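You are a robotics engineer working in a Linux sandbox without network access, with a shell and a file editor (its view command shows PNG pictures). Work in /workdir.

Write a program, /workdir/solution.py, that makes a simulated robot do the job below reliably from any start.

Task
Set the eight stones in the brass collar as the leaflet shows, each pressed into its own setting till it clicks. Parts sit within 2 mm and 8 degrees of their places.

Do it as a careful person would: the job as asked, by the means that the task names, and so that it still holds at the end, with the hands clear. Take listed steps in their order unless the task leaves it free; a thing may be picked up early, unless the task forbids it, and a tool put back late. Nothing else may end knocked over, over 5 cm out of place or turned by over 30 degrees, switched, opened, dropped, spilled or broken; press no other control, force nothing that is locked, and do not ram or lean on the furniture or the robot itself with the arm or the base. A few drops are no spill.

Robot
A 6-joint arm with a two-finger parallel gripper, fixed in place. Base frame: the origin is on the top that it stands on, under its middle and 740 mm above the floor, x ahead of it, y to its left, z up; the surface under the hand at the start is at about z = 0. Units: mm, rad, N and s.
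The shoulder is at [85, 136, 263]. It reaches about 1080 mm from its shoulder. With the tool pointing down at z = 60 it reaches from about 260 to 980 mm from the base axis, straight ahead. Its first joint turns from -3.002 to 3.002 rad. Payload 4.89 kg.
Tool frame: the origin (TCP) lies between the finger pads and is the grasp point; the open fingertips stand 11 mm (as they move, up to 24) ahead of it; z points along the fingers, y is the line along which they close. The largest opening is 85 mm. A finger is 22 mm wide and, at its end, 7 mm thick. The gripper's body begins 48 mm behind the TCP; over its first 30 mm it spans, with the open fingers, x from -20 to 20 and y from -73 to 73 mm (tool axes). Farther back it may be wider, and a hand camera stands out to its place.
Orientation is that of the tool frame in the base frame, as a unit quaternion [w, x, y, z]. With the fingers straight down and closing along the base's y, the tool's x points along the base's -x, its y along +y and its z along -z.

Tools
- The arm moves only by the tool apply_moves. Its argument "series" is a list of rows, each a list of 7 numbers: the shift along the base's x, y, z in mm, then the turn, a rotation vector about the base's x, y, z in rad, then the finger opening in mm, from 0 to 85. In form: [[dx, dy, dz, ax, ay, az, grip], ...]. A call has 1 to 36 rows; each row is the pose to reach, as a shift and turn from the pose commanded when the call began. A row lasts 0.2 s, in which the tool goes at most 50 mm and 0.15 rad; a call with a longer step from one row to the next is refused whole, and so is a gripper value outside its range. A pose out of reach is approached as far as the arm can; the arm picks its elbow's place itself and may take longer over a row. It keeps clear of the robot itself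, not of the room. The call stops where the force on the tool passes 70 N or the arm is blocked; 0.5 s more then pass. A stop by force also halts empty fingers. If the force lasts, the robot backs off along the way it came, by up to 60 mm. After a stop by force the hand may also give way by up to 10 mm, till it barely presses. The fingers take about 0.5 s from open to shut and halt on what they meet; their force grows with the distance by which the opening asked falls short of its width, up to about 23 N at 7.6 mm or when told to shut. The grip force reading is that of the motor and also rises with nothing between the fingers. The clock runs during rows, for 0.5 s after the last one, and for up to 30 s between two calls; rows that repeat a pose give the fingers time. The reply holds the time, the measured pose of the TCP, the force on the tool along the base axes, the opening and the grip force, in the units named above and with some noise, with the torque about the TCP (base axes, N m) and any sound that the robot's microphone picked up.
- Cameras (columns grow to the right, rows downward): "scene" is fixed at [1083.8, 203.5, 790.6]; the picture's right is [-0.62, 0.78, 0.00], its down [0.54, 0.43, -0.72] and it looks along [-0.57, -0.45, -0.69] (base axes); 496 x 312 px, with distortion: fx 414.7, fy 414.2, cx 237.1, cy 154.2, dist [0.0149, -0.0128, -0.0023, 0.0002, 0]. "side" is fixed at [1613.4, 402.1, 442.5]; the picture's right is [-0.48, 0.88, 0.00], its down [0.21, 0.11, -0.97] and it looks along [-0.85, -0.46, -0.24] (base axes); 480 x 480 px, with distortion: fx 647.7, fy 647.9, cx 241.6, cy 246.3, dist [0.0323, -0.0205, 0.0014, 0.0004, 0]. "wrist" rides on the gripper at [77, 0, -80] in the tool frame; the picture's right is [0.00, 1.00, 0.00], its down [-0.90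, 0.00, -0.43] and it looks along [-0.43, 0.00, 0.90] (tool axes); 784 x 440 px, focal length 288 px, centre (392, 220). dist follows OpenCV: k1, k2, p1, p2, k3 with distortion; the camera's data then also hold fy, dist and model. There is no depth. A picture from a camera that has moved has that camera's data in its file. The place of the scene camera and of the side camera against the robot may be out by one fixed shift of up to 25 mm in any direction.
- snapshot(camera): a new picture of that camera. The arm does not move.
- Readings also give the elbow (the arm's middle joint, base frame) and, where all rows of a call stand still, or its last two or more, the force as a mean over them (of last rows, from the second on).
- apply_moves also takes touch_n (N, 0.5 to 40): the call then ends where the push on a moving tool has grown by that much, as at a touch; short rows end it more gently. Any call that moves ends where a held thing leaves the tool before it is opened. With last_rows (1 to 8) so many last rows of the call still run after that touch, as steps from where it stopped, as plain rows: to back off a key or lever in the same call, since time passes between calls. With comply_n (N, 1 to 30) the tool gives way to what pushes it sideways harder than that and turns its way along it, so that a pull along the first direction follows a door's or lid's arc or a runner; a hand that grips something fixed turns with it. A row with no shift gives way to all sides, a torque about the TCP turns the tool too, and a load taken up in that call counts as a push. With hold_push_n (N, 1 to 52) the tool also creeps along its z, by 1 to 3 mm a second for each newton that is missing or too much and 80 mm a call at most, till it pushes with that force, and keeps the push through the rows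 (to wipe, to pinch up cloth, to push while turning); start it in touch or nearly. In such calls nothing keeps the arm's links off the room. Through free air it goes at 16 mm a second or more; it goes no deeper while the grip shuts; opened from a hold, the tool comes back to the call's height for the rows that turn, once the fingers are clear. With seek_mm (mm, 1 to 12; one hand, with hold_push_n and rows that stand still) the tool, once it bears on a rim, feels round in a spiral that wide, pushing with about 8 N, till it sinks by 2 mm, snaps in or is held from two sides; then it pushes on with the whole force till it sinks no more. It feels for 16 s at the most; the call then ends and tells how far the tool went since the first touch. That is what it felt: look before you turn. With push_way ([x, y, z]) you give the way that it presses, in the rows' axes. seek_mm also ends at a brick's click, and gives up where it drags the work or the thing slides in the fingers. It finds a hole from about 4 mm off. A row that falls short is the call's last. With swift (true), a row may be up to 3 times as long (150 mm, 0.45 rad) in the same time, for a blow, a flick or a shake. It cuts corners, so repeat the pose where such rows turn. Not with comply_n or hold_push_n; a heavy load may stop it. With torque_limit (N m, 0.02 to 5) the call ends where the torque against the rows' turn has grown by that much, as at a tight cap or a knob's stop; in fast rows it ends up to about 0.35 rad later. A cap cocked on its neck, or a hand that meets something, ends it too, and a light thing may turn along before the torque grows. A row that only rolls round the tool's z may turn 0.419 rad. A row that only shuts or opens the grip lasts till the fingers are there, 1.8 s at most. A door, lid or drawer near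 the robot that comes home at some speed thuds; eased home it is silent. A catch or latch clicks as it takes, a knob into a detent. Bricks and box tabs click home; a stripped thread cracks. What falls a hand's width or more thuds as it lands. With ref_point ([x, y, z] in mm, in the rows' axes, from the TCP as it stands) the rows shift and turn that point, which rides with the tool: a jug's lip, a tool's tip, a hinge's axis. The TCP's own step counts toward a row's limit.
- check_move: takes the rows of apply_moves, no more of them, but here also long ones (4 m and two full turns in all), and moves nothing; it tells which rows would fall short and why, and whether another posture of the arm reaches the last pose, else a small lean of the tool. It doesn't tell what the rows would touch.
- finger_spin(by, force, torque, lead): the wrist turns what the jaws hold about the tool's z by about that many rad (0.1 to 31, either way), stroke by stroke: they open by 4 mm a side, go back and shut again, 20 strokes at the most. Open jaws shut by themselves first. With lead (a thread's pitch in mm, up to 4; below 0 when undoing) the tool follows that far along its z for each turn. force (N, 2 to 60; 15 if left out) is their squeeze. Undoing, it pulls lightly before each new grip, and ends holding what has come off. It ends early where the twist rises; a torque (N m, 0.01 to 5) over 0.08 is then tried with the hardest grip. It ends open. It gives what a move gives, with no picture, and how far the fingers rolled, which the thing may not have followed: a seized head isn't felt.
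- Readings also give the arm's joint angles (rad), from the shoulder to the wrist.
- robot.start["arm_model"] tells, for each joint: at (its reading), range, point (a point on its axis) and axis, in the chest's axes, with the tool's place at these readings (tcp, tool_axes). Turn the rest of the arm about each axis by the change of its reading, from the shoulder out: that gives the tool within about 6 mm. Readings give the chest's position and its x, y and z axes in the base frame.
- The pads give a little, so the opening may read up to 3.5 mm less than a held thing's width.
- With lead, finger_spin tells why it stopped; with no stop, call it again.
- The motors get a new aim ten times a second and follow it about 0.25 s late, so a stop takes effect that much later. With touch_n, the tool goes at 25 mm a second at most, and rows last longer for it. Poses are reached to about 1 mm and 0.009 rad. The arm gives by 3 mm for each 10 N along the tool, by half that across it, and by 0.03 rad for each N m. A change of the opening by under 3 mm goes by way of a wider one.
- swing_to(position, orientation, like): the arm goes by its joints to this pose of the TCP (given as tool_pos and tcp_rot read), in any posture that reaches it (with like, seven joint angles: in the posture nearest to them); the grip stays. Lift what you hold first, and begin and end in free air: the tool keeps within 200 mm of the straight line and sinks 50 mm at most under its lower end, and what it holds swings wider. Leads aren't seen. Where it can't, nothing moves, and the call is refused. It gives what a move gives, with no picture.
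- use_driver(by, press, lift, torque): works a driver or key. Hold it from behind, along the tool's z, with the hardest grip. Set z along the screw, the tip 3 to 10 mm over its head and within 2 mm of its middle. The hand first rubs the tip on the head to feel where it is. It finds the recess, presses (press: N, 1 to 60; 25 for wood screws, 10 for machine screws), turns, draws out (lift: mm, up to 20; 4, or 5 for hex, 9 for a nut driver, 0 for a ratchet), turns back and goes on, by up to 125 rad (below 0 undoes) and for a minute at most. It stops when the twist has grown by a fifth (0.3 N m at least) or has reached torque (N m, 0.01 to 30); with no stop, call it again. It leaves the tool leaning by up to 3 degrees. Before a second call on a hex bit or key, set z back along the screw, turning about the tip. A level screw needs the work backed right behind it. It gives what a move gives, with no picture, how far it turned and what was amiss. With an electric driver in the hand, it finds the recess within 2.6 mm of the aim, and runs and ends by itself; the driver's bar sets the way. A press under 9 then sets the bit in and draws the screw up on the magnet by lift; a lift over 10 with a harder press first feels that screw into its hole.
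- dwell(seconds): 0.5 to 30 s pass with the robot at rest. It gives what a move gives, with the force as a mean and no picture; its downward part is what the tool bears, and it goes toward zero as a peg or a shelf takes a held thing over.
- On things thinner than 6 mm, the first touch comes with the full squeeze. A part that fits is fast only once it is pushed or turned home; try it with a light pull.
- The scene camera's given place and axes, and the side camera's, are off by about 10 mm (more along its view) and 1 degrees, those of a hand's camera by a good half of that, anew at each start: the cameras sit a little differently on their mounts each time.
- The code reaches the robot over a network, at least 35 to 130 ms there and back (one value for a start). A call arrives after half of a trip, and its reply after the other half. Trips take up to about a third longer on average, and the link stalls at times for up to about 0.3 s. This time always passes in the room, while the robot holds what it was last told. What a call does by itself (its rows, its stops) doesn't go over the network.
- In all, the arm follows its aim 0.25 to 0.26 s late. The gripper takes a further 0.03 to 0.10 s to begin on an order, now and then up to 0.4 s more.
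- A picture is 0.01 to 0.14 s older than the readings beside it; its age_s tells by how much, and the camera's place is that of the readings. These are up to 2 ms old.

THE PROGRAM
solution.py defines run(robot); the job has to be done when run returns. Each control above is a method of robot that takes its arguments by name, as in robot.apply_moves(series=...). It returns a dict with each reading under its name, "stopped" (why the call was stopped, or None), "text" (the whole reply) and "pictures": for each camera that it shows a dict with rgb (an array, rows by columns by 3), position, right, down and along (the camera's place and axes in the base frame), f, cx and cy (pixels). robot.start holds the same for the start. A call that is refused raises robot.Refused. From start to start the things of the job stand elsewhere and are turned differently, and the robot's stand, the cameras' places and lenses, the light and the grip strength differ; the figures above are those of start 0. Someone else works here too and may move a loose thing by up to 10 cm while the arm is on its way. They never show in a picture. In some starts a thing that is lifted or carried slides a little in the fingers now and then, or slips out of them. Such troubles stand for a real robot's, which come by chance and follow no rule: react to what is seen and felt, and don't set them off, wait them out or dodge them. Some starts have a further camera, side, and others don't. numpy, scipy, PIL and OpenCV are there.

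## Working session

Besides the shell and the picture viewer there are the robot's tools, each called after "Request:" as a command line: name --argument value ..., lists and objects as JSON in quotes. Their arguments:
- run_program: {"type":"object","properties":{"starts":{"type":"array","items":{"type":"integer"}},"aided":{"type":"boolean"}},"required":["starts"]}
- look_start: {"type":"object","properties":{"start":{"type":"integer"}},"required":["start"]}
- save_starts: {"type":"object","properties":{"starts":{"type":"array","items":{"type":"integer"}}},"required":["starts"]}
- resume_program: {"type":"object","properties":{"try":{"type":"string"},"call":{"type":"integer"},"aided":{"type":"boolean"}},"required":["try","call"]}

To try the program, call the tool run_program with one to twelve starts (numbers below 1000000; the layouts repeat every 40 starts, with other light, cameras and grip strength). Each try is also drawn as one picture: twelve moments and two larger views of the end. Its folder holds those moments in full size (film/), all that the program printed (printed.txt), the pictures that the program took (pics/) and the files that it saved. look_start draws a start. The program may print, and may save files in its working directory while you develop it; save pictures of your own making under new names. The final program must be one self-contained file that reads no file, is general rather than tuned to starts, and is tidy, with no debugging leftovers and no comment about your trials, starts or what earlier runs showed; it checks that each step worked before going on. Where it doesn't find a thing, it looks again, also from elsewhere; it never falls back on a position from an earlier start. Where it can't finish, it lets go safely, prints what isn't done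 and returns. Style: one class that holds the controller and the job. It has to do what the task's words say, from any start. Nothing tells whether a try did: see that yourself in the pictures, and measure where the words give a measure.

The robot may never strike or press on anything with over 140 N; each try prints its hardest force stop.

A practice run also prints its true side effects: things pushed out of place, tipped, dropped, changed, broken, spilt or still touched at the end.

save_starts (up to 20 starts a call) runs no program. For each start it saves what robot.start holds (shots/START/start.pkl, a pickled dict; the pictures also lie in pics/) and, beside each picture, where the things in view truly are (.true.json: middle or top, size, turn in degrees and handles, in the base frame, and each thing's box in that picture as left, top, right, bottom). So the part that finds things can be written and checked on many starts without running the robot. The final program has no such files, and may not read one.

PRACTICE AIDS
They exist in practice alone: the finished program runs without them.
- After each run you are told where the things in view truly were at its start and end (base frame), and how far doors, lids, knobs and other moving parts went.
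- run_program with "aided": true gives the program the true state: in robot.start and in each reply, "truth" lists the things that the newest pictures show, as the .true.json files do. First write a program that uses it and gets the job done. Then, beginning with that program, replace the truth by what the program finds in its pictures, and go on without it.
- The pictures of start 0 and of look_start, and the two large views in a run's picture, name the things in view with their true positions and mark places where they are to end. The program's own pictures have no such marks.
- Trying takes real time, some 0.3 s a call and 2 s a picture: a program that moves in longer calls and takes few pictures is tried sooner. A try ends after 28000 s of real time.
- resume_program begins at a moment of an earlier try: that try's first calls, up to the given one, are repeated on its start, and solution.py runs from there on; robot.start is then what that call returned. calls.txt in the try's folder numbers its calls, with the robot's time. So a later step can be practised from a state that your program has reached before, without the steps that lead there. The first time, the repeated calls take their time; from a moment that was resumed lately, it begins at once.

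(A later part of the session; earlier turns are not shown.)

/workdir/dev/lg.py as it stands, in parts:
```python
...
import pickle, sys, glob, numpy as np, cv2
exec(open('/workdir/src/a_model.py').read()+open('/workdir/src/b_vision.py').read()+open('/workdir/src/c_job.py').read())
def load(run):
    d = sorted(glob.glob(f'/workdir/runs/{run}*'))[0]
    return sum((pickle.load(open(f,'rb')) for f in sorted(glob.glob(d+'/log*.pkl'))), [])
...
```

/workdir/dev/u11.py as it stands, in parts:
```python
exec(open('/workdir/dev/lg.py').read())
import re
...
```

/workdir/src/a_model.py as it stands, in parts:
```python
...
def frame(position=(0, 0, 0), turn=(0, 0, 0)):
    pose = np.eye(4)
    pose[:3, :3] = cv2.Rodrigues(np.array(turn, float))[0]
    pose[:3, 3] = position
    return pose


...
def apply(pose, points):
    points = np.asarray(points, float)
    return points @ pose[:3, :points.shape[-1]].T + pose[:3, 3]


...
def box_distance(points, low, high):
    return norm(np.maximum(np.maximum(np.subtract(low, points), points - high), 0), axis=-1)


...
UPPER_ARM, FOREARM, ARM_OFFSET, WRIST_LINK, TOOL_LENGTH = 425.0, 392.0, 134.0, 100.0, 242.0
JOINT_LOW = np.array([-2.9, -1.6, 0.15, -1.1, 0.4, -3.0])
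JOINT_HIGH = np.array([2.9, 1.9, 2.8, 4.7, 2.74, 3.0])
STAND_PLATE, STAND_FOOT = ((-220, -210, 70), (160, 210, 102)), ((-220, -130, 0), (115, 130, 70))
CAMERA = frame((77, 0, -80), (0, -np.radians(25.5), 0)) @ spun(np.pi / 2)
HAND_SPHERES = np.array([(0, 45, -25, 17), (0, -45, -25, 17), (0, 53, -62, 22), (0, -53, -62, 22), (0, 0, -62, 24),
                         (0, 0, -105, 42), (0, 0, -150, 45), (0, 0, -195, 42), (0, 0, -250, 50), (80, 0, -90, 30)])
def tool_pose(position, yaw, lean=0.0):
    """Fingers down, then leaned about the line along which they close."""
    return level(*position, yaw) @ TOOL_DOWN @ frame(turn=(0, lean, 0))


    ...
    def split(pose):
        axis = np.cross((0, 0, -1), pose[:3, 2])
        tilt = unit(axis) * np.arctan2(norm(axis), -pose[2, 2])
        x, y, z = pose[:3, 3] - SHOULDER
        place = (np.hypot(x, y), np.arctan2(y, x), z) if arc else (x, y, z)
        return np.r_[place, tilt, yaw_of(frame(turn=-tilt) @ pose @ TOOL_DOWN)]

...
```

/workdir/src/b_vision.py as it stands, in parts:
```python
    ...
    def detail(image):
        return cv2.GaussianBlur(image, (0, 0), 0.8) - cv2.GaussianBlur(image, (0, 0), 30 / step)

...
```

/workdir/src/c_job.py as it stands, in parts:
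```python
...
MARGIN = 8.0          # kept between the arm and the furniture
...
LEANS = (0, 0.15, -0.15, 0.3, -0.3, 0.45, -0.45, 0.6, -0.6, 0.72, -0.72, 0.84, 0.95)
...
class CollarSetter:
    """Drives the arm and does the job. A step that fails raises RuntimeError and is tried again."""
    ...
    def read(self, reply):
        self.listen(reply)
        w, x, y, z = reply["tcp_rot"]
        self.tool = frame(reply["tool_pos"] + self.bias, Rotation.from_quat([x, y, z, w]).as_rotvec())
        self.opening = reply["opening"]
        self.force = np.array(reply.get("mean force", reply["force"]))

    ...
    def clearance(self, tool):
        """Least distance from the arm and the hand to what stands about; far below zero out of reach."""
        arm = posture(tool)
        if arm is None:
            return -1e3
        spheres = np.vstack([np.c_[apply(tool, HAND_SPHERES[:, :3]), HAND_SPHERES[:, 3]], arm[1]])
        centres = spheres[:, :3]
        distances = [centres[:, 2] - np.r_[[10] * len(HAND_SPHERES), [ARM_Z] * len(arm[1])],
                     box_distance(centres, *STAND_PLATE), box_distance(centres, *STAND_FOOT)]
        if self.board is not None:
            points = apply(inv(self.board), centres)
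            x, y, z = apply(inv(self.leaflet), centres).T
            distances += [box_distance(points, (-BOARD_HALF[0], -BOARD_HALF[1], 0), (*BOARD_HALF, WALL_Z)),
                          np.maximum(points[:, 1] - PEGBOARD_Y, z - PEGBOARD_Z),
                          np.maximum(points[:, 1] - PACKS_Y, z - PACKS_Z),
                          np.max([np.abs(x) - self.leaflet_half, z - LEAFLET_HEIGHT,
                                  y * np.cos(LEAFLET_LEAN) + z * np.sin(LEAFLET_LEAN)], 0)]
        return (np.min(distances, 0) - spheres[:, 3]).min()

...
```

View /workdir/dev/o.png

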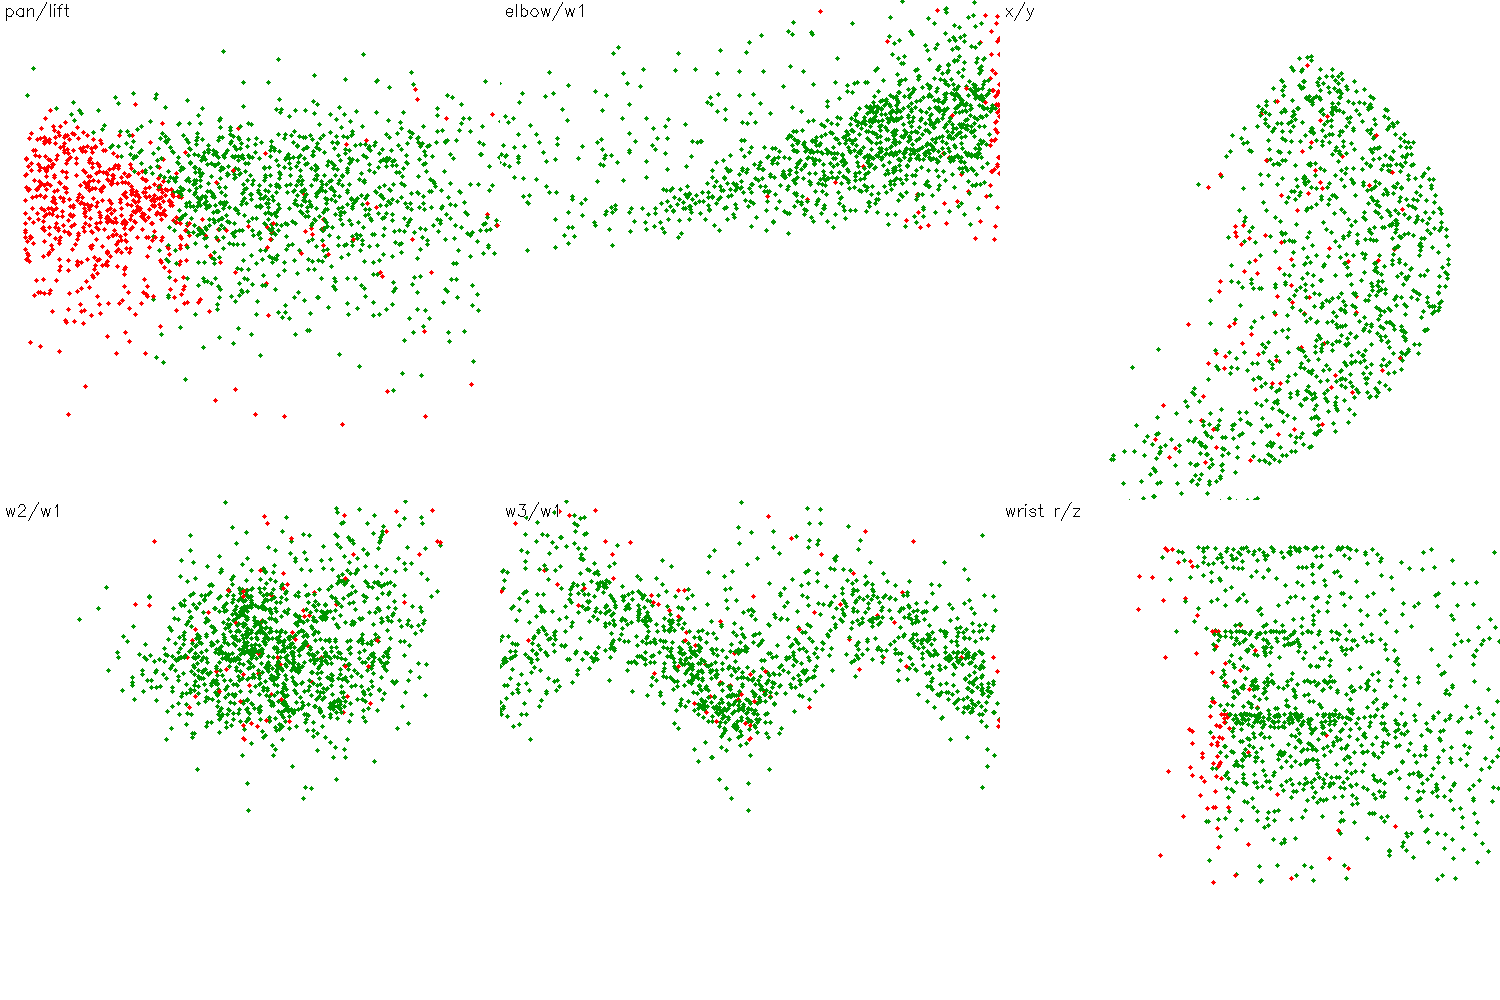

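```bash
cd /workdir; cat > dev/u12.py <<'E'
exec(open('/workdir/dev/u11.py').read().split("if __name__")[0])
rec=[r for r in rec if 'joint 6' not in r.why]
bad=np.array([r.bad for r in rec]); J=np.array([r.j for r in rec])
S=np.array([np.vstack([np.c_[apply(r.tool,HAND_SPHERES[:,:3]),HAND_SPHERES[:,3]],r.s]) for r in rec])
def best(d,sel):
    o=np.argsort(d[sel]); b=bad[sel][o]; err=np.cumsum(~b)+(b.sum()-np.cumsum(b)); k=err.argmin(); return err[k],d[sel][o][k]
sel=(J[:,0]<-1.6)&(J[:,2]<2.7)
print(sel.sum(),bad[sel].sum())
res=[]
for mx,my in product(np.arange(-130,-70,5),np.arange(-200,-140,5)):
    d=(norm(S[:,:,:2]-(mx,my),axis=2)-S[:,:,3]).min(1); res.append((*best(d,sel),mx,my))
print(sorted(res)[:5])
dm=norm(S[:,:,:2]-(-100,-170),axis=2)-S[:,:,3]; d=dm.min(1); print(best(d,sel))
for lo in range(0,70,5):
    m=sel&(d>=lo)&(d<lo+5); print(lo,m.sum(),bad[m].sum(),np.bincount(dm[m&bad].argmin(1),minlength=23))
sel=d>45
print('rest',sel.sum(),bad[sel].sum())
for lo in np.arange(2.66,2.8,0.01):
    m=sel&(J[:,2]>=lo)&(J[:,2]<lo+0.01); print(round(lo,2),m.sum(),bad[m].sum())
sel&=J[:,2]<2.75
col=box_distance(S[:,:14,:3],(60,0,100),(60,0,290))-S[:,:14,3]
pl=box_distance(S[:,:14,:3],*STAND_PLATE)-S[:,:14,3]
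for i in np.flatnonzero(sel&bad): print(J[i],'col',col[i].min().round(),col[i].argmin(),'plate',pl[i].min().round(),pl[i].argmin(),'mast',d[i].round(),rec[i].rows,rec[i].n, rec[i].tool[:3,3].round())
print(np.sort(col.min(1)[sel&~bad])[:40].round()); print(np.sort(pl.min(1)[sel&~bad])[:40].round())
E
python3 dev/u12.py
```

```text
1169 551
[(np.int64(65), np.float64(71.25812637635968), np.int64(-130), np.int64(-145)), (np.int64(66), np.float64(66.63316622069468), np.int64(-130), np.int64(-150)), (np.int64(67), np.float64(66.2775922631721), np.int64(-125), np.int64(-145)), (np.int64(68), np.float64(64.12763132832691), np.int64(-125), np.int64(-150)), (np.int64(69), np.float64(56.01004819080519), np.int64(-115), np.int64(-160))]
(np.int64(76), np.float64(40.54390901276609))
0 35 35 [ 0  0  0  0  0  0  0  0  0  0  0 11  0  0  0  1  1  2  1 19  0  0  0]
5 45 45 [ 0  0  0  0  0  0  0  0  0  0  0 15  0  0  0  0  6  1  1 22  0  0  0]
10 43 43 [ 0  0  0  0  0  0  0  0  0  0  0  7  0  0  1  4  0  2  0 29  0  0  0]
15 54 54 [ 0  0  0  0  0  0  0  0  0  0  0 14  0  0  0  0  5  2  0 33  0  0  0]
20 44 43 [ 0  0  0  0  0  0  0  0  0  0  0  7  0  0  0  0  5  2  0 29  0  0  0]
25 62 57 [ 0  0  0  0  0  0  0  0  0  0  0 11  0  0  1  5  4  1  0 35  0  0  0]
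30 49 35 [ 0  0  0  0  0  0  0  0  0  0  0  7  0  0  0  0  1  3  0 24  0  0  0]
35 48 28 [ 0  0  0  0  0  0  0  0  0  0  0 14  0  0  0  2  0  2  0 10  0  0  0]
40 53 15 [ 0  0  0  0  0  0  0  0  0  0  0 11  0  0  0  1  0  0  0  3  0  0  0]
45 42 6 [0 0 0 0 0 0 0 0 0 0 0 2 0 0 0 1 0 0 0 3 0 0 0]
50 49 8 [0 0 0 0 0 0 0 0 0 0 0 5 0 0 0 2 0 0 0 1 0 0 0]
55 41 3 [0 0 0 0 0 0 0 0 0 0 0 1 0 0 0 0 0 0 0 2 0 0 0]
60 48 0 [0 0 0 0 0 0 0 0 0 0 0 0 0 0 0 0 0 0 0 0 0 0 0]
65 50 1 [0 0 0 0 0 0 0 0 0 0 0 0 0 0 0 1 0 0 0 0 0 0 0]
rest 1955 137
2.66 27 0
2.67 30 1
2.68 24 2
2.69 35 6
2.7 33 2
2.71 39 8
2.72 33 3
2.73 29 2
2.74 32 2
2.75 37 5
2.76 35 5
2.77 19 6
2.78 31 25
2.79 40 39
[-1.64  0.35  2.71  3.    1.8  -1.29] col 128.0 11 plate -12.0 2 mast 85.0 [3, 4] 4 [ 121. -265.   30.]
[-1.04  0.22  2.7   2.43  1.94  2.54] col 132.0 11 plate 3.0 0 mast 161.0 [11] 11 [ 182. -117.   50.]
[-1.52  0.49  2.42  2.01  1.75 -0.14] col 183.0 9 plate -10.0 4 mast 108.0 [5, 6] 6 [ 160. -164.   30.]
[-1.4  -0.15  2.64  1.73  1.75 -0.19] col 97.0 9 plate 29.0 1 mast 127.0 [5, 6] 6 [163. -66. 130.]
[ 0.12 -0.08  2.69  1.98  2.18 -0.67] col 97.0 0 plate 28.0 0 mast 143.0 [8, 9] 9 [189.  11. 130.]
[-1.85 -0.01  2.45  1.9   1.48  0.15] col 219.0 9 plate 40.0 1 mast 53.0 [7] 7 [ 151. -247.  130.]
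[-1.39  0.14  2.69  2.47  1.64 -0.18] col 135.0 11 plate -11.0 3 mast 131.0 [5] 5 [ 210. -166.   50.]
[-1.27  0.93  2.44  3.9   2.3  -2.29] col 196.0 10 plate -0.0 11 mast 186.0 [7, 8] 8 [ 162. -417.   30.]
[-1.85  0.01  2.7   2.52  1.75 -0.76] col 125.0 11 plate -4.0 0 mast 52.0 [3, 4] 4 [  87. -238.   80.]
[-1.27  0.43  2.47  2.18  1.9  -0.35] col 179.0 9 plate 6.0 1 mast 147.0 [4, 5] 5 [ 170. -170.   30.]
[-1.49  0.14  2.71  2.86  1.88  1.53] col 127.0 11 plate -2.0 1 mast 111.0 [9] 9 [ 142. -271.   80.]
[-1.31 -0.42  2.72  1.99  1.55  0.05] col 110.0 11 plate 42.0 1 mast 136.0 [4, 5] 5 [ 230. -102.  130.]
[-1.2  -0.33  2.69  1.77  1.6  -0.05] col 113.0 9 plate 34.0 1 mast 151.0 [4, 5] 5 [209. -35. 130.]
[-1.88  0.06  2.42  2.4   1.52 -2.57] col 218.0 10 plate 125.0 0 mast 53.0 [5, 6] 6 [  92. -375.  130.]
[-2.12  0.89  1.91  3.02  2.45 -1.85] col 382.0 10 plate 138.0 11 mast 49.0 [4, 5, 6] 6 [-294. -480.   30.]
[ 0.13 -0.08  2.64  1.88  2.05 -0.52] col 107.0 9 plate 28.0 0 mast 142.0 [8] 8 [182.  39. 130.]
[-0.74  0.36  2.63  2.06  1.71 -0.1 ] col 107.0 1 plate 0.0 1 mast 213.0 [4, 5] 5 [184.  24.  50.]
[-1.09 -0.05  2.74  2.1   1.46  0.17] col 110.0 11 plate 34.0 1 mast 171.0 [4, 5] 5 [250. -14.  80.]
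[-1.5   0.47  2.34  2.05  2.07 -0.47] col 230.0 0 plate 4.0 0 mast 110.0 [4, 5] 5 [  97. -247.   50.]
[-2.02 -0.26  2.7   2.23  1.26 -2.16] col 121.0 11 plate 36.0 0 mast 48.0 [4, 5] 5 [ 163. -267.  130.]
[-1.88  0.07  2.4   2.13  1.88  2.42] col 234.0 10 plate 76.0 1 mast 54.0 [11, 12] 12 [  28. -299.  130.]
[-0.7   1.13  2.72  4.54  1.82 -2.85] col 83.0 11 plate -3.0 11 mast 213.0 [10, 11] 11 [ 381. -172.   30.]
[-2.15  0.95  2.24  3.79  2.33 -2.35] col 264.0 10 plate 10.0 11 mast 53.0 [4, 5, 6] 6 [-246. -408.   30.]
[-1.25  0.38  2.72  2.26  1.57  0.  ] col 114.0 1 plate -11.0 3 mast 145.0 [5, 6] 6 [207. -15.  30.]
[-0.63  0.99  2.71  4.11  2.25 -2.17] col 100.0 11 plate 15.0 11 mast 231.0 [10] 10 [ 303. -199.   30.]
[-1.42  1.01  2.71  4.28  2.   -2.56] col 99.0 11 plate 8.0 10 mast 121.0 [7, 8] 8 [ 147. -339.   30.]
[-1.36  0.91  2.5   4.31  1.88 -2.9 ] col 183.0 11 plate -4.0 12 mast 155.0 [10] 10 [ 219. -449.   80.]
[-1.78  0.14  2.64  2.55  2.   -1.06] col 154.0 11 plate -6.0 0 mast 59.0 [3, 4] 4 [  43. -249.   80.]
[-1.6   0.28  2.63  2.5   1.48 -2.93] col 161.0 10 plate -9.0 2 mast 95.0 [7, 8] 8 [ 209. -213.   30.]
[-1.72  0.37  2.49  2.4   2.09 -0.78] col 204.0 10 plate 9.0 0 mast 74.0 [3, 4] 4 [  36. -255.   50.]
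[-1.71  0.35  2.72  3.04  1.72 -1.39] col 127.0 11 plate -0.0 2 mast 73.0 [3, 4] 4 [ 121. -279.   30.]
[-1.91  0.23  2.45  2.63  1.48 -2.06] col 210.0 10 plate 114.0 2 mast 46.0 [4, 5] 5 [  88. -392.   80.]
[-1.99  0.83  2.32  3.73  1.13 -0.57] col 247.0 10 plate 39.0 11 mast 56.0 [4, 5, 6] 6 [  69. -565.   30.]
[-1.81  0.31  2.74  2.93  1.78 -1.02] col 117.0 11 plate -12.0 2 mast 59.0 [2, 3] 3 [  86. -247.   30.]
[-1.95  0.79  2.33  3.71  1.32 -0.35] col 249.0 10 plate 46.0 10 mast 57.0 [4, 5, 6] 6 [  46. -559.   30.]
[-1.72  0.74  2.73  3.71  2.45 -1.89] col 114.0 11 plate 4.0 2 mast 74.0 [7] 7 [ -35. -286.   80.]
[-1.88  0.12  2.43  2.11  2.12 -0.83] col 224.0 10 plate 42.0 0 mast 53.0 [4, 5] 5 [ -15. -260.  130.]
[-1.96 -0.26  2.69  2.34  1.75  2.05] col 122.0 11 plate 36.0 1 mast 51.0 [10, 11] 11 [  60. -242.  130.]
[ 0.74  1.01  2.67  3.9   2.48 -1.85] col 110.0 11 plate -8.0 10 mast 322.0 [13] 13 [311. 152.  30.]
[-1.21  0.27  2.53  2.34  2.17 -0.85] col 193.0 10 plate -7.0 0 mast 145.0 [5, 6] 6 [ 144. -232.   80.]
[-1.88 -0.01  2.45  2.24  1.64 -0.31] col 211.0 10 plate 107.0 0 mast 46.0 [4, 5] 5 [  83. -318.  130.]
[-0.12 -0.24  2.66  1.76  1.57  0.  ] col 121.0 1 plate 33.0 1 mast 126.0 [5, 6] 6 [165. 123. 130.]
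[-2.16  0.91  1.35  1.65  1.9  -0.44] col 559.0 9 plate 281.0 9 mast 47.0 [4, 5, 6] 6 [-223. -523.   30.]
[-1.81  0.36  2.7   2.44  1.18  0.5 ] col 136.0 11 plate -1.0 5 mast 53.0 [9] 9 [ 247. -187.   30.]
[-1.72  0.27  2.64  2.5   1.61 -0.09] col 155.0 11 plate 4.0 1 mast 71.0 [5, 6] 6 [ 155. -214.   30.]
[-1.6   0.41  2.49  2.19  1.82 -0.28] col 173.0 9 plate -6.0 4 mast 90.0 [5, 6] 6 [ 128. -189.   30.]
[-0.93  0.99  2.73  4.46  2.09 -2.65] col 95.0 11 plate 17.0 11 mast 190.0 [9, 10] 10 [ 287. -278.   80.]
[-1.85  0.36  2.71  3.16  2.18  1.42] col 129.0 11 plate 11.0 1 mast 49.0 [9, 10] 10 [ -25. -280.   80.]
[-1.71  0.31  2.45  2.13  2.13 -0.63] col 204.0 0 plate -7.0 0 mast 84.0 [4, 5] 5 [  34. -234.   80.]
[-1.84  0.41  2.47  2.13  1.59 -0.02] col 193.0 9 plate 3.0 3 mast 50.0 [6, 7] 7 [ 136. -207.   30.]
[-1.54  0.31  2.73  3.12  1.76 -1.99] col 121.0 11 plate 1.0 2 mast 102.0 [6] 6 [ 156. -285.   50.]
[-1.82 -0.5   2.74  1.88  1.6  -0.09] col 98.0 11 plate 34.0 1 mast 93.0 [5, 6] 6 [ 155. -137.  130.]
[-0.95  0.95  2.7   4.26  2.31 -2.38] col 108.0 11 plate 18.0 11 mast 193.0 [9] 9 [ 234. -294.   80.]
[-1.81  0.19  2.46  2.02  1.66 -0.12] col 191.0 9 plate 5.0 1 mast 67.0 [5, 6] 6 [ 122. -222.   80.]
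[-2.08 -0.43  2.72  1.94  1.56  0.02] col 109.0 11 plate 35.0 1 mast 68.0 [6, 7] 7 [ 115. -180.  130.]
[-1.08  0.88  2.58  3.59  2.5  -1.73] col 154.0 10 plate 10.0 11 mast 197.0 [8] 8 [ 160. -314.   30.]
[-1.82  0.59  2.53  2.66  2.38 -0.98] col 191.0 10 plate 0.0 2 mast 53.0 [4, 5] 5 [ -44. -245.   30.]
[ 93.  94. 101. 101. 102. 102. 105. 105. 105. 105. 105. 106. 106. 107. 107. 107. 107. 108. 108. 108. 108. 108. 108. 109. 109. 109. 109. 109. 110. 110. 111. 111. 111. 111. 112. 112. 112. 112. 113.
 113.]
[-11. -10.  -9.  -8.  -3.  -2.  -1.  -1.   0.   1.   2.   3.   4.   5.   5.   6.   6.   6.   6.   7.   7.   8.   8.   9.   9.   9.  10.  10.  11.  11.  12.  12.  12.  13.  13.  14.  14.  14.  14.
  14.]
```

```bash
cd /workdir; python3 - <<'E'
p='/workdir/src/a_model.py'; s=open(p).read()
s=s.replace("JOINT_HIGH = np.array([2.9, 1.9, 2.8, 4.7, 2.74, 3.0])","JOINT_HIGH = np.array([2.9, 1.9, 2.77, 4.7, 2.74, 2.97])")
s=s.replace("JOINT_LOW = np.array([-2.9, -1.6, 0.15, -1.1, 0.4, -3.0])","JOINT_LOW = np.array([-2.9, -1.6, 0.15, -1.1, 0.4, -2.97])")
s=s.replace("CAMERA = frame((77","MAST, MAST_RADIUS = (-100, -170), 33.0\nCAMERA = frame((77")
open(p,'w').write(s)
p='/workdir/src/c_job.py'; s=open(p).read()
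s=s.replace("""                     box_distance(centres, *STAND_PLATE), box_distance(centres, *STAND_FOOT)]
""","""                     box_distance(centres, *STAND_PLATE), box_distance(centres, *STAND_FOOT),
                     norm(centres[:, :2] - MAST, axis=1) - MAST_RADIUS]
""")
open(p,'w').write(s)
E
cat > dev/u13.py <<'E'
exec(open('/workdir/dev/lg.py').read())
import json
me=SimpleNamespace(board=None)
def n_ok(x,y):
    out=[]
    for lean in LEANS:
        for k in range(24):
            if CollarSetter.clearance(me,tool_pose((0,0,0),k*np.pi/12,lean)@frame((0,0,-24))+np.pad([[x],[y],[5]],((0,1),(3,0))))>=MARGIN: out.append(abs(lean))
        if out: return min(out)
    return None
xs=np.arange(-200,420,15); ys=np.arange(-700,300,15)
im=np.zeros((len(xs),len(ys),3),np.uint8)
for i,x in enumerate(xs):
    for j,y in enumerate(ys):
        l=n_ok(x,y); im[i,j]=(90,0,0) if l is None else (255*l,200,255*(1-l))
im=cv2.resize(im,None,fx=15,fy=15,interpolation=cv2.INTER_NEAREST)
for k in range(40):
    seen={}
    for f in glob.glob(f'shots/{k}/pics/*.true.json'):
        d=json.load(open(f)); d=d if isinstance(d,list) else d.get('things',d)
        for t in d:
            if t['name'].endswith('stone'): seen[tuple(t['centre'][:2])]=1
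    for x,y in seen:
        cv2.putText(im,str(k),(int(y+707-6),int(x+207+4)),0,0.35,(0,0,0),1)
cv2.imwrite('dev/o.png',im[...,::-1])
E
python3 dev/u13.py
```

```text
(no output)
```

View /workdir/dev/o.png

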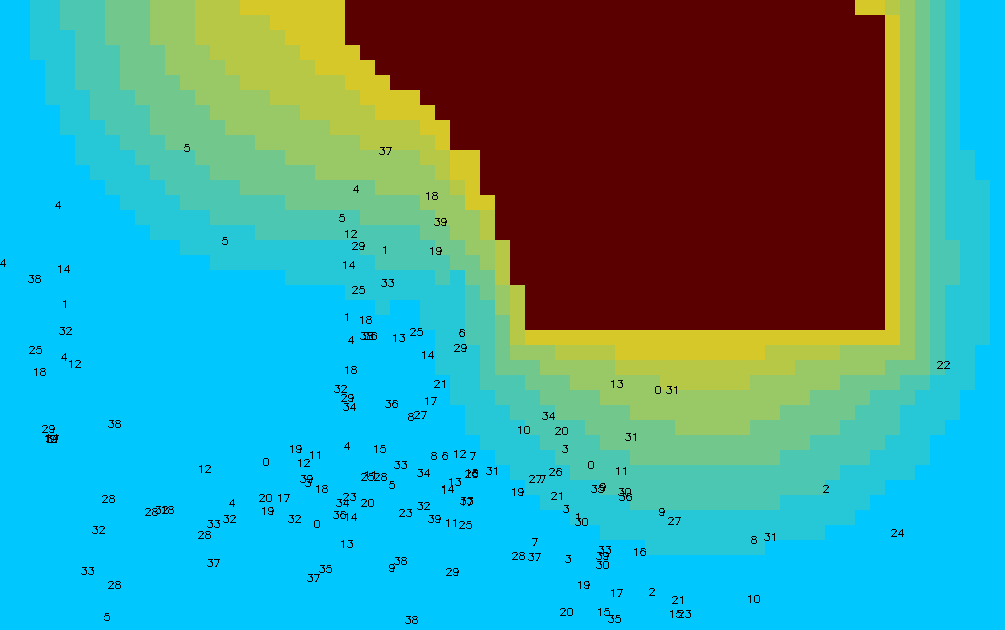

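```bash
cd /workdir; cat > dev/tr.sh <<'E'
#!/bin/sh
# only the unusual lines of some runs
for d in /workdir/runs/$1*; do echo "#### $(basename $d) checks $(grep -c CHECK $d/detail.txt) picks $(grep -c PICK $d/detail.txt) asides $(grep -c ASIDE $d/detail.txt) $(grep 'mount' $d/detail.txt | cut -c1-3) $(grep '^leaflet' $d/detail.txt | grep -o '\] [0-9.]* \[')"
grep "Trouble\|WRONG\|NUDGE\|False$\|HOLD [a-z]* False\|pick failed\|heard [^Ns]\|passed its limit\|something\|Not set\|cramped True\|left the\|slip" $d/detail.txt | cut -c1-${2:-170} | head -${3:-25}; done
E
sh dev/tr.sh 019 170 12
```

```text
#### 019_start40 checks 4 picks 10 asides 2 10  ] 215.0 [
#### 019_start45 checks 13523 picks 8 asides 2 10  ] 215.0 [
Trouble: the amber stone is no longer where it was
   t=94.1 NUDGE
Trouble: the amber stone is out of reach
   t=123.6 NUDGE
Trouble: the amber stone is out of reach
   t=153.2 NUDGE
Trouble: the amber stone is out of reach
   t=182.4 NUDGE
Trouble: the amber stone is out of reach
   t=211.4 NUDGE
Trouble: the amber stone is out of reach
   t=241.2 NUDGE
#### 019_start50 checks 0 picks 12 asides 3 10  ] 215.0 [
      pick failed: op 22.1 width 21.7 off [0.11 0.46 0.79]
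Trouble: the grip on the amber stone failed
      HOLD amber False moved [-3.68  0.13 -0.  ] turn 0.2 q 0.34
   t=332.5 heard None stop stopped in row 3: the held thing left the tool; the commande z 66.2 F [1.2, 0.5, -0.3] op 9.5
Trouble: stopped in row 3: the held thing left the tool
#### 019_start53 checks 18 picks 13 asides 6 10  ] 215.0 [
   t=175.2 heard None stop stopped in row 9: the held thing left the tool; the commande z 63.9 F [-0.6, 0.1, 0.0] op 14.4
Trouble: stopped in row 9: the held thing left the tool
   t=210.4 heard None stop stopped in row 19: the held thing left the tool; the command z 68.5 F [0.9, 0.2, 2.5] op 13.5
Trouble: stopped in row 19: the held thing left the tool
Trouble: there is no way to the neck form
#### 019_start68 checks 6 picks 8 asides 0 10  ] 215.0 [
#### 019_start71 checks 33 picks 14 asides 4 10  ] 215.0 [
   t=149.2 heard None stop stopped in row 21: the held thing left the tool; the command z 65.1 F [0.7, 0.3, -0.2] op 15.3
Trouble: stopped in row 21: the held thing left the tool
      pick failed: op 33.3 width 25.2 off [0.27 0.31 6.37]
Trouble: the arm fell short of its aim
   t=322.7 heard None stop stopped in row 3: the held thing left the tool; the commande z 26.2 F [0.7, -0.2, -0.4] op 24.7
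      pick failed: op 24.7 width 24.9 off [ 0.55 -0.27 -0.42]
Trouble: stopped in row 3: the held thing left the tool
   t=346.1 NUDGE
```

```bash
cd /workdir; grep -n "pick failed: op 22.1" -B8 -A8 runs/019_start50/detail.txt | cut -c1-170; echo; grep -n "t=175.2" -B8 -A60 runs/019_start53/detail.txt | grep -v "CHECK\|steer"| cut -c1-190; echo; grep -n "pick failed: op 33.3" -B8 -A50 runs/019_start71/detail.txt | grep -v "steer"| cut -c1-190
```

```text
41-      MEASURE amber tilt 2 q 0.96 0.7s
42-      refit amber n=2 [432.1 -21.6 0.0 yaw -176.8 tilt 0.0] q 0.96 (free z 0.3 tilt 2 q 0.96) | err [ 0.1 -0.6 -0.5] tilt 0
43-      grasps 241 best cost 1.2 ready True open 8.0 lean 0 0.3s
44-    look #16 t=81.4 approach/set_stone tool [431.2  -18.57  52.24]
45-      refit amber n=3 [432.1 -21.8 0.0 yaw -177.4 tilt 0.0] q 0.97 (free z 0.2 tilt 2 q 0.93) | err [ 0.1 -0.8 -0.5] tilt 0
46-      grasps 241 best cost 0.0 ready True open 8.0 lean 0 0.3s
47-   t=81.4 PICK cost 0.0 ready True cramped False lean 0 tilt 0
48-        grip 18.2 -> 22.1 z 29.0 F [-0.07 -0.11  0.07]
49:      pick failed: op 22.1 width 21.7 off [0.11 0.46 0.79]
50-Trouble: the grip on the amber stone failed
51-== t=88.0 amber clicks 1
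52-    look #17 t=90.2 look_at/inspect tool [434.68 -65.3   88.26]
53-    look #18 t=92.4 look_at/look_aslant tool [435.83  36.33  62.24]
54-      MEASURE amber tilt 1 q 1.00 0.7s
55-      refit amber n=2 [434.4 -20.0 0.0 yaw -179.1 tilt 0.0] q 1.00 (free z 0.6 tilt 1 q 1.00) | err [-0.6 -1.  -0.5] tilt 0
56-      grasps 240 best cost 3.6 ready True open 8.0 lean 0 0.4s
57-    look #19 t=100.4 approach/set_stone tool [433.24 -17.74  53.17]

98-      grasps 194 best cost 0.1 ready True open 8.0 lean 0 0.4s
99-    look #24 t=160.5 approach/set_stone tool [ 337.22 -362.52   52.66]
100-      refit coral n=3 [337.0 -362.2 -0.0 yaw -2.3 tilt 0.0] q 0.80 (free z -0.2 tilt 1 q 0.83) | err [ 1.  -0.2 -0.5] tilt 0
101-      grasps 194 best cost 0.1 ready True open 8.0 lean 0 0.4s
102-   t=160.5 PICK cost 0.1 ready True cramped False lean 0 tilt 0
103-        grip 20.1 -> 23.9 z 27.8 F [0.09 0.49 0.19]
104-        grip 14.9 -> 23.9 z 27.8 F [ 0.17 -0.3   0.29]
105-   t=172.1 held [-0.07  0.   27.76] op 23.9 width 23.6
106:   t=175.2 heard None stop stopped in row 9: the held thing left the tool; the commande z 63.9 F [-0.6, 0.1, 0.0] op 14.4
107-Trouble: stopped in row 9: the held thing left the tool
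108-   t=176.0 ASIDE
109-   t=180.4 heard None stop stopped in row 6: the force on the tool changed by as much a z 43.3 F [0.2, -0.2, 0.1] op 14.4
110-        grip 33.6 -> 33.1 z 43.4 F [ 0.1  -0.27  0.07]
111-      aside lean 0
112-== t=183.0 coral clicks 3
113-    look #25 t=186.1 look_at/inspect tool [ 525.72 -345.15   96.54]
114-    look #26 t=188.5 look_at/inspect tool [ 378.03 -394.31   82.9 ]
115-    look #27 t=192.5 look_at/look_aslant tool [ 315.86 -378.79   56.66]
116-      MEASURE coral tilt 1 q 0.83 0.1s
117-      refit coral n=2 [349.8 -347.8 -0.0 yaw -19.3 tilt 0.0] q 0.80 (free z -0.2 tilt 2 q 0.80) | err [ 0.8 -0.8 -0.5] tilt 0
118-      grasps 194 best cost 0.1 ready True open 8.0 lean 0 0.4s
119-    look #28 t=195.2 approach/set_stone tool [ 349.23 -348.1    51.06]
120-      refit coral n=3 [349.9 -347.7 -0.0 yaw -19.4 tilt 0.0] q 0.79 (free z -0.1 tilt 2 q 0.80) | err [ 0.9 -0.7 -0.5] tilt 0
121-      grasps 194 best cost 0.1 ready True open 8.0 lean 0 0.4s
122-   t=195.2 PICK cost 0.1 ready True cramped False lean 0 tilt 0
123-        grip 20.1 -> 23.9 z 27.6 F [-0.08 -0.03 -0.13]
124-        grip 14.9 -> 23.9 z 27.6 F [ 0.27 -0.07  0.21]
125-   t=205.2 held [-0.13  0.   27.56] op 23.9 width 23.6
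126-   t=210.4 heard None stop stopped in row 19: the held thing left the tool; the command z 68.5 F [0.9, 0.2, 2.5] op 13.5
127-Trouble: stopped in row 19: the held thing left the tool
128-   t=211.6 ASIDE
129-   t=215.5 heard None stop stopped in row 6: the force on the tool changed by as much a z 43.2 F [0.7, 0.5, 1.4] op 14.4
130-        grip 33.6 -> 33.4 z 43.4 F [-0.06  0.05  0.06]
131-      aside lean 0
132-== t=218.1 coral clicks 3
133-    look #29 t=220.7 look_at/inspect tool [ 490.88 -349.35   97.55]
134-    look #30 t=222.6 look_at/inspect tool [ 428.72 -311.17   82.37]
135-    look #31 t=225.9 look_at/look_aslant tool [ 485.48 -233.42   72.39]
136-      MEASURE coral tilt 10 q 0.57 tilt 142 q 0.29 1.3s
137-    look #32 t=229.0 look_at/look_aslant tool [ 488.85 -229.93   66.71]
138-      WAY [16.4 19.2 20.2 16.4] [tilt 9 z 22.5 q [0.52 0.69 0.61]] [tilt 170 z 18.8 q [0.52 0.67 0.61]] [tilt 146 z 15.2 q [0.47 0.28 0.22]] [tilt 31 z 16.7 q [0.43 0.36 0.22]]
139-      refit coral n=2 [444.5 -257.6 32.6 yaw -138.2 tilt 170.0] q 0.63 (free z 18.6 tilt 170 q 0.63) | err [-0.2 -0.8 -0.8] tilt 171
140-      grasps 291 best cost 59.2 ready False open 8.0 lean 41 1.0s
141-    look #33 t=235.8 approach/set_stone tool [ 440.15 -252.29   71.29]
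142-      refit coral n=3 [444.6 -257.4 33.4 yaw -137.9 tilt 173.1] q 0.51 (free z 19.6 tilt 173 q 0.51) | err [ 0.  -0.8 -0.1] tilt 171
143-      grasps 291 best cost 59.0 ready False open 8.0 lean 41 0.4s
144-   t=235.8 PICK cost 59.0 ready False cramped False lean 41 tilt 173
145-        grip 23.8 -> 27.7 z 48.0 F [-0.03  0.07 -0.02]
146-        grip 18.7 -> 27.7 z 48.0 F [0.05 0.16 0.18]
147-   t=242.9 held [ 4.61  0.   15.43] op 27.7 width 27.3
148-   t=242.9 ASIDE
149-   t=249.3 heard None stop stopped in row 6: the force on the tool changed by as much a z 43.3 F [0.6, 0.5, 0.4] op 27.7
150-        grip 37.7 -> 38.3 z 43.5 F [-0.1   0.16  0.24]
151-      aside lean 47
152-== t=251.8 coral clicks 3
153-    look #34 t=255.5 look_at/inspect tool [ 532.6  -343.33  111.8 ]
154-    look #35 t=257.3 look_at/inspect tool [ 533.04 -344.59   82.23]
155-    look #36 t=259.5 look_at/look_aslant tool [ 465.8  -268.43   73.37]
156-      MEASURE coral tilt 6 q 0.16 tilt 89 q 0.78 1.4s
157-    look #37 t=263.0 look_at/look_aslant tool [ 454.78 -255.82   56.67]
158-      WAY [19.2] [tilt 14 z 21.7 q [0.17 0.29 0.26]] [tilt 169 z 19.4 q [0.13 0.27 0.28]] [tilt 89 z 19.9 q [0.68 0.87 0.84]] [tilt 92 z 20.4 q [0.3  0.86 0.87]]
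159-      refit coral n=2 [502.8 -301.9 31.9 yaw 43.9 tilt 89.0] q 0.80 (free z 20.0 tilt 89 q 0.80) | err [ 0.3 -0.3  1. ] tilt 90
160-      grasps 29 best cost 18.8 ready False open 8.0 lean 41 0.2s
161-    look #38 t=266.0 approach/set_stone tool [ 494.75 -293.73   76.48]
162-      refit coral n=3 [502.8 -301.9 31.6 yaw 43.8 tilt 88.8] q 0.78 (free z 19.7 tilt 89 q 0.78) | err [ 0.3 -0.2  0.7] tilt 90
163-      grasps 29 best cost 18.5 ready False open 8.0 lean 41 0.2s
164-   t=266.0 PICK cost 18.5 ready False cramped False lean 41 tilt 89
165-        grip 23.8 -> 27.3 z 51.8 F [-0.06  0.07  0.21]
166-        grip 18.3 -> 27.3 z 51.8 F [-0.08  0.11  0.08]

183-        CHECK would fall short: row 5, 6 (row 5: the arm would meet the robot's body; short by 9.0 mm and 0.0 rad; no clear posture reaches the last pose from here; it does with the tool
184-        CHECK would fall short: row 26, 27, 28, 29, 30 (row 26: the arm would meet the robot's body; short by 2.0 mm and 0.07 rad; no clear posture reaches the last pose from here; it do
185-        CHECK would fall short: row 26, 27, 28, 29, 30 (row 26: the arm would meet the robot's body; short by 2.0 mm and 0.07 rad; no clear posture reaches the last pose from here; it do
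186-        CHECK would fall short: row 29, 30 (row 29: the arm would meet the robot's body; short by 10.0 mm and 0.0 rad; no clear posture reaches the last pose from here; it does with the 
187-    look #39 t=292.3 approach/set_stone tool [191.51 -37.76  52.68]
188-      refit lapis n=3 [181.7 -36.9 0.0 yaw -5.8 tilt 0.0] q 0.96 (free z 1.5 tilt 1 q 1.00) | err [-0.3 -0.9 -0.5] tilt 0
189-      grasps 21 best cost 17.4 ready False open 8.0 lean 48 0.2s
190-   t=292.3 PICK cost 17.7 ready False cramped False lean 34 tilt 0
191:      pick failed: op 33.3 width 25.2 off [0.27 0.31 6.37]
192-Trouble: the arm fell short of its aim
193-== t=297.8 lapis clicks 5
194-    look #40 t=299.9 look_at/inspect tool [260.45 -41.7  112.48]
195-        CHECK would fall short: row 10, 11, 12, 13, 14, 15, 16, 17, 18, 19, 20, 21 (row 10: the arm would meet the robot's body; short by 1.0 mm and 0.052 rad; no clear posture reaches t
196-        CHECK would fall short: row 11, 12, 13, 14, 15, 16, 17, 18, 19, 20, 21 (row 11: the arm would meet the robot's body; short by 2.0 mm and 0.07 rad; no clear posture reaches the la
197-        CHECK would fall short: row 10, 11, 12, 13, 14, 15, 16, 17, 18, 19, 20, 21 (row 10: the arm would meet the robot's body; short by 1.0 mm and 0.052 rad; no clear posture reaches t
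198-    look #41 t=307.4 look_at/look_aslant tool [277.05 -49.19  70.91]
199-      MEASURE lapis tilt 0 q 0.99 0.2s
200-      refit lapis n=2 [181.4 -36.9 0.0 yaw -5.6 tilt 0.0] q 0.99 (free z 0.8 tilt 0 q 0.99) | err [-0.6 -0.9 -0.5] tilt 0
201-      grasps 21 best cost 17.8 ready False open 8.0 lean 34 0.2s
202-        CHECK would fall short: row 3, 4, 5 (row 3: the arm would meet the robot's body; short by 5.0 mm and 0.017 rad; no clear posture reaches the last pose from here; it does with the
203-        CHECK would fall short: row 3, 4, 5 (row 3: the arm would meet the robot's body; short by 5.0 mm and 0.017 rad; no clear posture reaches the last pose from here; it does with the
204-        CHECK would fall short: row 4, 5 (row 4: the arm would meet the robot's body; short by 7.0 mm and 0.0 rad; no clear posture reaches the last pose from here; it does with the tool
205-    look #42 t=317.1 approach/set_stone tool [193.91 -35.11  51.45]
206-      refit lapis n=3 [181.4 -37.0 0.0 yaw -5.6 tilt 0.0] q 0.99 (free z 0.8 tilt 1 q 0.99) | err [-0.6 -1.  -0.5] tilt 0
207-      grasps 21 best cost 17.3 ready False open 8.0 lean 48 0.2s
208-   t=317.1 PICK cost 20.7 ready False cramped False lean 48 tilt 0
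209-   t=322.7 heard None stop stopped in row 3: the held thing left the tool; the commande z 26.2 F [0.7, -0.2, -0.4] op 24.7
210-      pick failed: op 24.7 width 24.9 off [ 0.55 -0.27 -0.42]
211-Trouble: stopped in row 3: the held thing left the tool
212-== t=324.1 lapis clicks 5
213-        CHECK would fall short: row 8, 9 (row 8: the arm would meet the robot's body; short by 4.0 mm and 0.052 rad; no clear posture reaches the last pose from here; it does with the to
214-        CHECK would fall short: row 8, 9 (row 8: the arm would meet the robot's body; short by 3.0 mm and 0.035 rad; no clear posture reaches the last pose from here; it does with the to
215-        CHECK would fall short: row 10, 11 (row 10: the arm would meet the robot's body; short by 6.0 mm and 0.07 rad; no clear posture reaches the last pose from here; it does with the 
216-    look #43 t=326.9 look_at/inspect tool [260.79 -20.99 111.99]
217-        CHECK would fall short: row 12, 13, 14, 15, 16, 17, 18, 19, 20, 21, 22, 23, 24 (row 12: the arm would meet the robot's body; short by 2.0 mm and 0.157 rad; no clear posture reach
218-        CHECK would fall short: row 12, 13, 14, 15, 16, 17, 18, 19, 20, 21, 22, 23, 24 (row 12: the arm would meet the robot's body; short by 2.0 mm and 0.157 rad; no clear posture reach
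219-        CHECK would fall short: row 12, 13, 14, 15, 16, 17, 18, 19, 20, 21, 22, 23, 24 (row 12: the arm would meet the robot's body; short by 2.0 mm and 0.157 rad; no clear posture reach
220-    look #44 t=335.4 look_at/look_aslant tool [265.36 -73.05  72.29]
221-      MEASURE lapis tilt 1 q 0.99 0.2s
222-      refit lapis n=2 [177.4 -38.7 0.0 yaw 64.6 tilt 0.0] q 0.99 (free z 0.8 tilt 1 q 0.99) | err [-0.6 -0.7 -0.5] tilt 0
223-      grasps 19 best cost 17.8 ready False open 8.0 lean 34 0.2s
224-        CHECK would fall short: row 4, 5, 6 (row 4: the arm would meet the robot's body; short by 26.0 mm and 0.105 rad; no clear posture reaches the last pose from here; it does with th
225-        CHECK would fall short: row 4, 5, 6 (row 4: the arm would meet the robot's body; short by 26.0 mm and 0.105 rad; no clear posture reaches the last pose from here; it does with th
226-        CHECK would fall short: row 4, 5, 6 (row 4: the arm would meet the robot's body; short by 4.0 mm and 0.017 rad; no clear posture reaches the last pose from here; it does with the
227-    look #45 t=346.1 approach/set_stone tool [187.57 -43.57  51.21]
228-      refit lapis n=3 [177.5 -38.6 0.0 yaw 64.5 tilt 0.0] q 0.97 (free z 1.0 tilt 1 q 0.98) | err [-0.5 -0.6 -0.5] tilt 0
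229-      grasps 19 best cost 18.4 ready False open 8.0 lean 41 0.3s
230-   t=346.1 NUDGE
231-   t=353.9 heard None stop stopped in row 4: the force on the tool changed by as much a z 28.3 F [-0.3, -0.4, -0.5] op 0.0
232-== t=355.3 lapis clicks 5
233-    look #46 t=358.6 look_at/inspect tool [277.22 -38.67 103.87]
234-    look #47 t=365.8 look_at/look_aslant tool [278.65 -39.32  72.4 ]
235-      MEASURE lapis tilt 2 q 0.93 0.2s
236-      refit lapis n=2 [182.0 -37.9 0.0 yaw -26.7 tilt 0.0] q 0.92 (free z 0.0 tilt 2 q 0.91) | err [ 0.  -0.9 -0.5] tilt 0
237-      grasps 21 best cost 17.9 ready False open 8.0 lean 34 0.2s
238-        CHECK would fall short: row 5, 6, 7 (row 5: the arm would meet the robot's body; short by 4.0 mm and 0.017 rad; no clear posture reaches the last pose from here; it does with the
239-        CHECK would fall short: row 5, 6, 7 (row 5: the arm would meet the robot's body; short by 4.0 mm and 0.017 rad; no clear posture reaches the last pose from here; it does with the
240-        CHECK would fall short: row 6, 7 (row 6: the arm would meet the robot's body; short by 4.0 mm and 0.0 rad; no clear posture reaches the last pose from here; it does with the tool
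241-    look #48 t=374.6 approach/set_stone tool [193.32 -42.5   50.3 ]
```

```bash
cd /workdir; grep -n "no way to the neck" -B22 -A16 runs/019_start53/detail.txt | grep -v "steer"| cut -c1-230; grep -n "t=374.6" -A25 runs/019_start71/detail.txt | grep -v "steer"| cut -c1-150
```

```text
221-        grip 29.5 -> 30.1 z 45.6 F [-0.06 -0.1  -0.17]
222-== t=359.7 lapis clicks 5
223-    look #48 t=364.7 look_at/inspect tool [ 225.11 -147.08   67.15]
224-        CHECK would fall short: row 5, 6, 7, 8 (row 5: the arm would meet the robot's body; short by 10.0 mm and 0.052 rad; no clear posture reaches the last pose from here)
225-        CHECK would fall short: row 5, 6, 7, 8 (row 5: the arm would meet the robot's body; short by 11.0 mm and 0.07 rad; no clear posture reaches the last pose from here)
226-        CHECK would fall short: row 8, 9, 10, 11, 12 (row 8: the arm would meet the robot's body; short by 12.0 mm and 0.07 rad; no clear posture reaches the last pose from here)
227-        CHECK would fall short: row 6, 7, 8, 9, 10, 11, 12, 13, 14, 15, 16, 17, 18 (row 6: the arm would meet the robot's body; short by 4.0 mm and 0.087 rad; no clear posture reaches the last pose from here; it does with the 
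228-        CHECK would fall short: row 6, 7, 8, 9, 10, 11, 12, 13, 14, 15, 16, 17, 18 (row 6: the arm would meet the robot's body; short by 4.0 mm and 0.087 rad; no clear posture reaches the last pose from here; it does with the 
229-        CHECK would fall short: row 20 (row 20: the arm would meet the robot's body; short by 14.0 mm and 0.0 rad; no clear posture reaches the last pose from here; it does with the tool turned by [0.244, 0.07, -0.07] rad abou
230-    look #49 t=371.2 look_at/look_aslant tool [ 273.   -111.63   67.95]
231-      MEASURE lapis tilt 1 q 0.99 0.2s
232-      refit lapis n=2 [176.4 -91.8 0.0 yaw 65.6 tilt 0.0] q 0.99 (free z 0.1 tilt 1 q 0.99) | err [ 0.4  0.2 -0.5] tilt 0
233-      grasps 19 best cost 17.6 ready False open 8.0 lean 41 0.2s
234-    look #50 t=381.1 approach/set_stone tool [187.66 -87.87  50.94]
235-      refit lapis n=3 [176.3 -92.0 0.0 yaw 65.4 tilt 0.0] q 0.91 (free z 0.1 tilt 3 q 0.98) | err [ 0.3  0.  -0.5] tilt 0
236-      grasps 19 best cost 16.4 ready False open 8.0 lean 41 0.2s
237-   t=381.1 PICK cost 16.4 ready False cramped False lean 41 tilt 0
238-        grip 16.0 -> 20.1 z 27.7 F [-0.1   0.12 -0.2 ]
239-        grip 11.1 -> 20.1 z 27.7 F [ 0.16  0.01 -0.02]
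240-   t=387.2 held [-11.16   0.    27.09] op 20.1 width 19.5
241-   t=387.2 ASIDE
242:Trouble: there is no way to the neck form
243-   t=399.3 ASIDE
244-   t=404.8 heard None stop stopped in row 4: the force on the tool changed by as much a z 49.9 F [0.7, 0.8, 0.7] op 20.1
245-        grip 30.1 -> 29.9 z 49.7 F [0.19 0.15 0.13]
246-      aside lean 41
247-== t=407.4 lapis clicks 5
248-    look #51 t=410.0 look_at/inspect tool [ 552.36 -284.77  103.24]
249-    look #52 t=412.2 look_at/look_aslant tool [ 460.47 -319.28   76.5 ]
250-      MEASURE lapis tilt 1 q 0.93 0.2s
251-      refit lapis n=2 [500.8 -298.3 19.2 yaw 65.2 tilt 0.0] q 0.72 (free z 20.6 tilt 0 q 0.93) | err [ 0.8 -0.3 -0.3] tilt 0
252-      grasps 276 best cost 0.2 ready True open 8.0 lean 0 0.3s
253-    look #53 t=415.3 approach/set_stone tool [ 499.79 -297.55   72.07]
254-      refit lapis n=3 [500.7 -298.4 19.2 yaw 65.4 tilt 0.0] q 0.73 (free z 20.8 tilt 1 q 0.94) | err [ 0.7 -0.4 -0.3] tilt 0
255-      grasps 276 best cost 0.2 ready True open 8.0 lean 0 0.4s
256-   t=415.3 PICK cost 0.2 ready True cramped False lean 0 tilt 0
257-        grip 16.0 -> 20.1 z 47.8 F [-0.1  -0.11  0.16]
258-        grip 11.1 -> 20.1 z 47.8 F [0.1  0.08 0.12]
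241:    look #48 t=374.6 approach/set_stone tool [193.32 -42.5   50.3 ]
242-      refit lapis n=3 [181.9 -37.7 0.0 yaw -27.0 tilt 0.0] q 0.92 (free z 0.2 tilt 1 q 0.92) | err [-0.1 -0.7 -0.5] tilt 0
243-      grasps 20 best cost 17.7 ready False open 8.0 lean 34 0.3s
244:   t=374.6 PICK cost 18.4 ready False cramped False lean 41 tilt 0
245-        grip 21.7 -> 24.8 z 27.6 F [-0.03 -0.33  0.05]
246-        grip 15.8 -> 24.8 z 27.6 F [-0.15 -0.13 -0.36]
247-   t=384.6 held [-11.36  -0.    26.69] op 24.8 width 25.2
248-   t=384.6 ASIDE
249-   t=391.0 heard None stop stopped in row 6: the force on the tool changed by as much a z 46.4 F [1.1, -0.7, 0.6] op 24.8
250-        grip 35.2 -> 35.3 z 46.4 F [-0.06  0.07 -0.01]
251-      aside lean 41
252-== t=393.6 lapis clicks 5
253-    look #49 t=397.1 look_at/inspect tool [ 549.   -221.85  105.36]
254-    look #50 t=399.4 look_at/look_aslant tool [ 463.76 -178.38   80.24]
255-      MEASURE lapis tilt 1 q 0.91 0.2s
256-    look #51 t=401.8 look_at/look_aslant tool [ 446.55 -167.92   57.93]
257-      WAY [19.2] [tilt 1 z 20.5 q [0.84 0.99 0.93]] [tilt 180 z 17.2 q [0.88 0.98 0.6 ]]
258-      refit lapis n=2 [499.6 -198.9 19.2 yaw 63.1 tilt 0.0] q 0.88 (free z 21.1 tilt 1 q 0.89) | err [-0.4 -0.9 -0.3] tilt 0
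259-      grasps 281 best cost 0.6 ready True open 8.0 lean 0 0.4s
260-    look #52 t=405.9 approach/set_stone tool [ 500.44 -199.26   71.33]
261-      refit lapis n=3 [499.6 -198.9 19.2 yaw 62.8 tilt 0.0] q 0.86 (free z 21.1 tilt 0 q 0.86) | err [-0.4 -0.9 -0.3] tilt 0
262-      grasps 281 best cost 0.2 ready True open 8.0 lean 0 0.4s
263-   t=405.9 PICK cost 0.2 ready True cramped False lean 0 tilt 0
264-        grip 16.0 -> 19.9 z 47.3 F [ 0.05  0.14 -0.05]
265-        grip 10.9 -> 19.9 z 47.3 F [-0.21 -0.04  0.08]
266-   t=413.9 held [ 0.62  0.   28.13] op 19.9 width 19.5
267-    look #53 t=418.0 insert/set_stone tool [ 562.7  -143.73   54.06]
268-      HOLD lapis True moved [ 0.1  -0.03  0.  ] turn -0.5 q 0.91
269-      collar [499.1 -153.4 16.4 yaw -0.0 tilt 0.0] moved [[-0.1, -0.0], [-0.0, -0.0], [-0.0, -0.0]]
```

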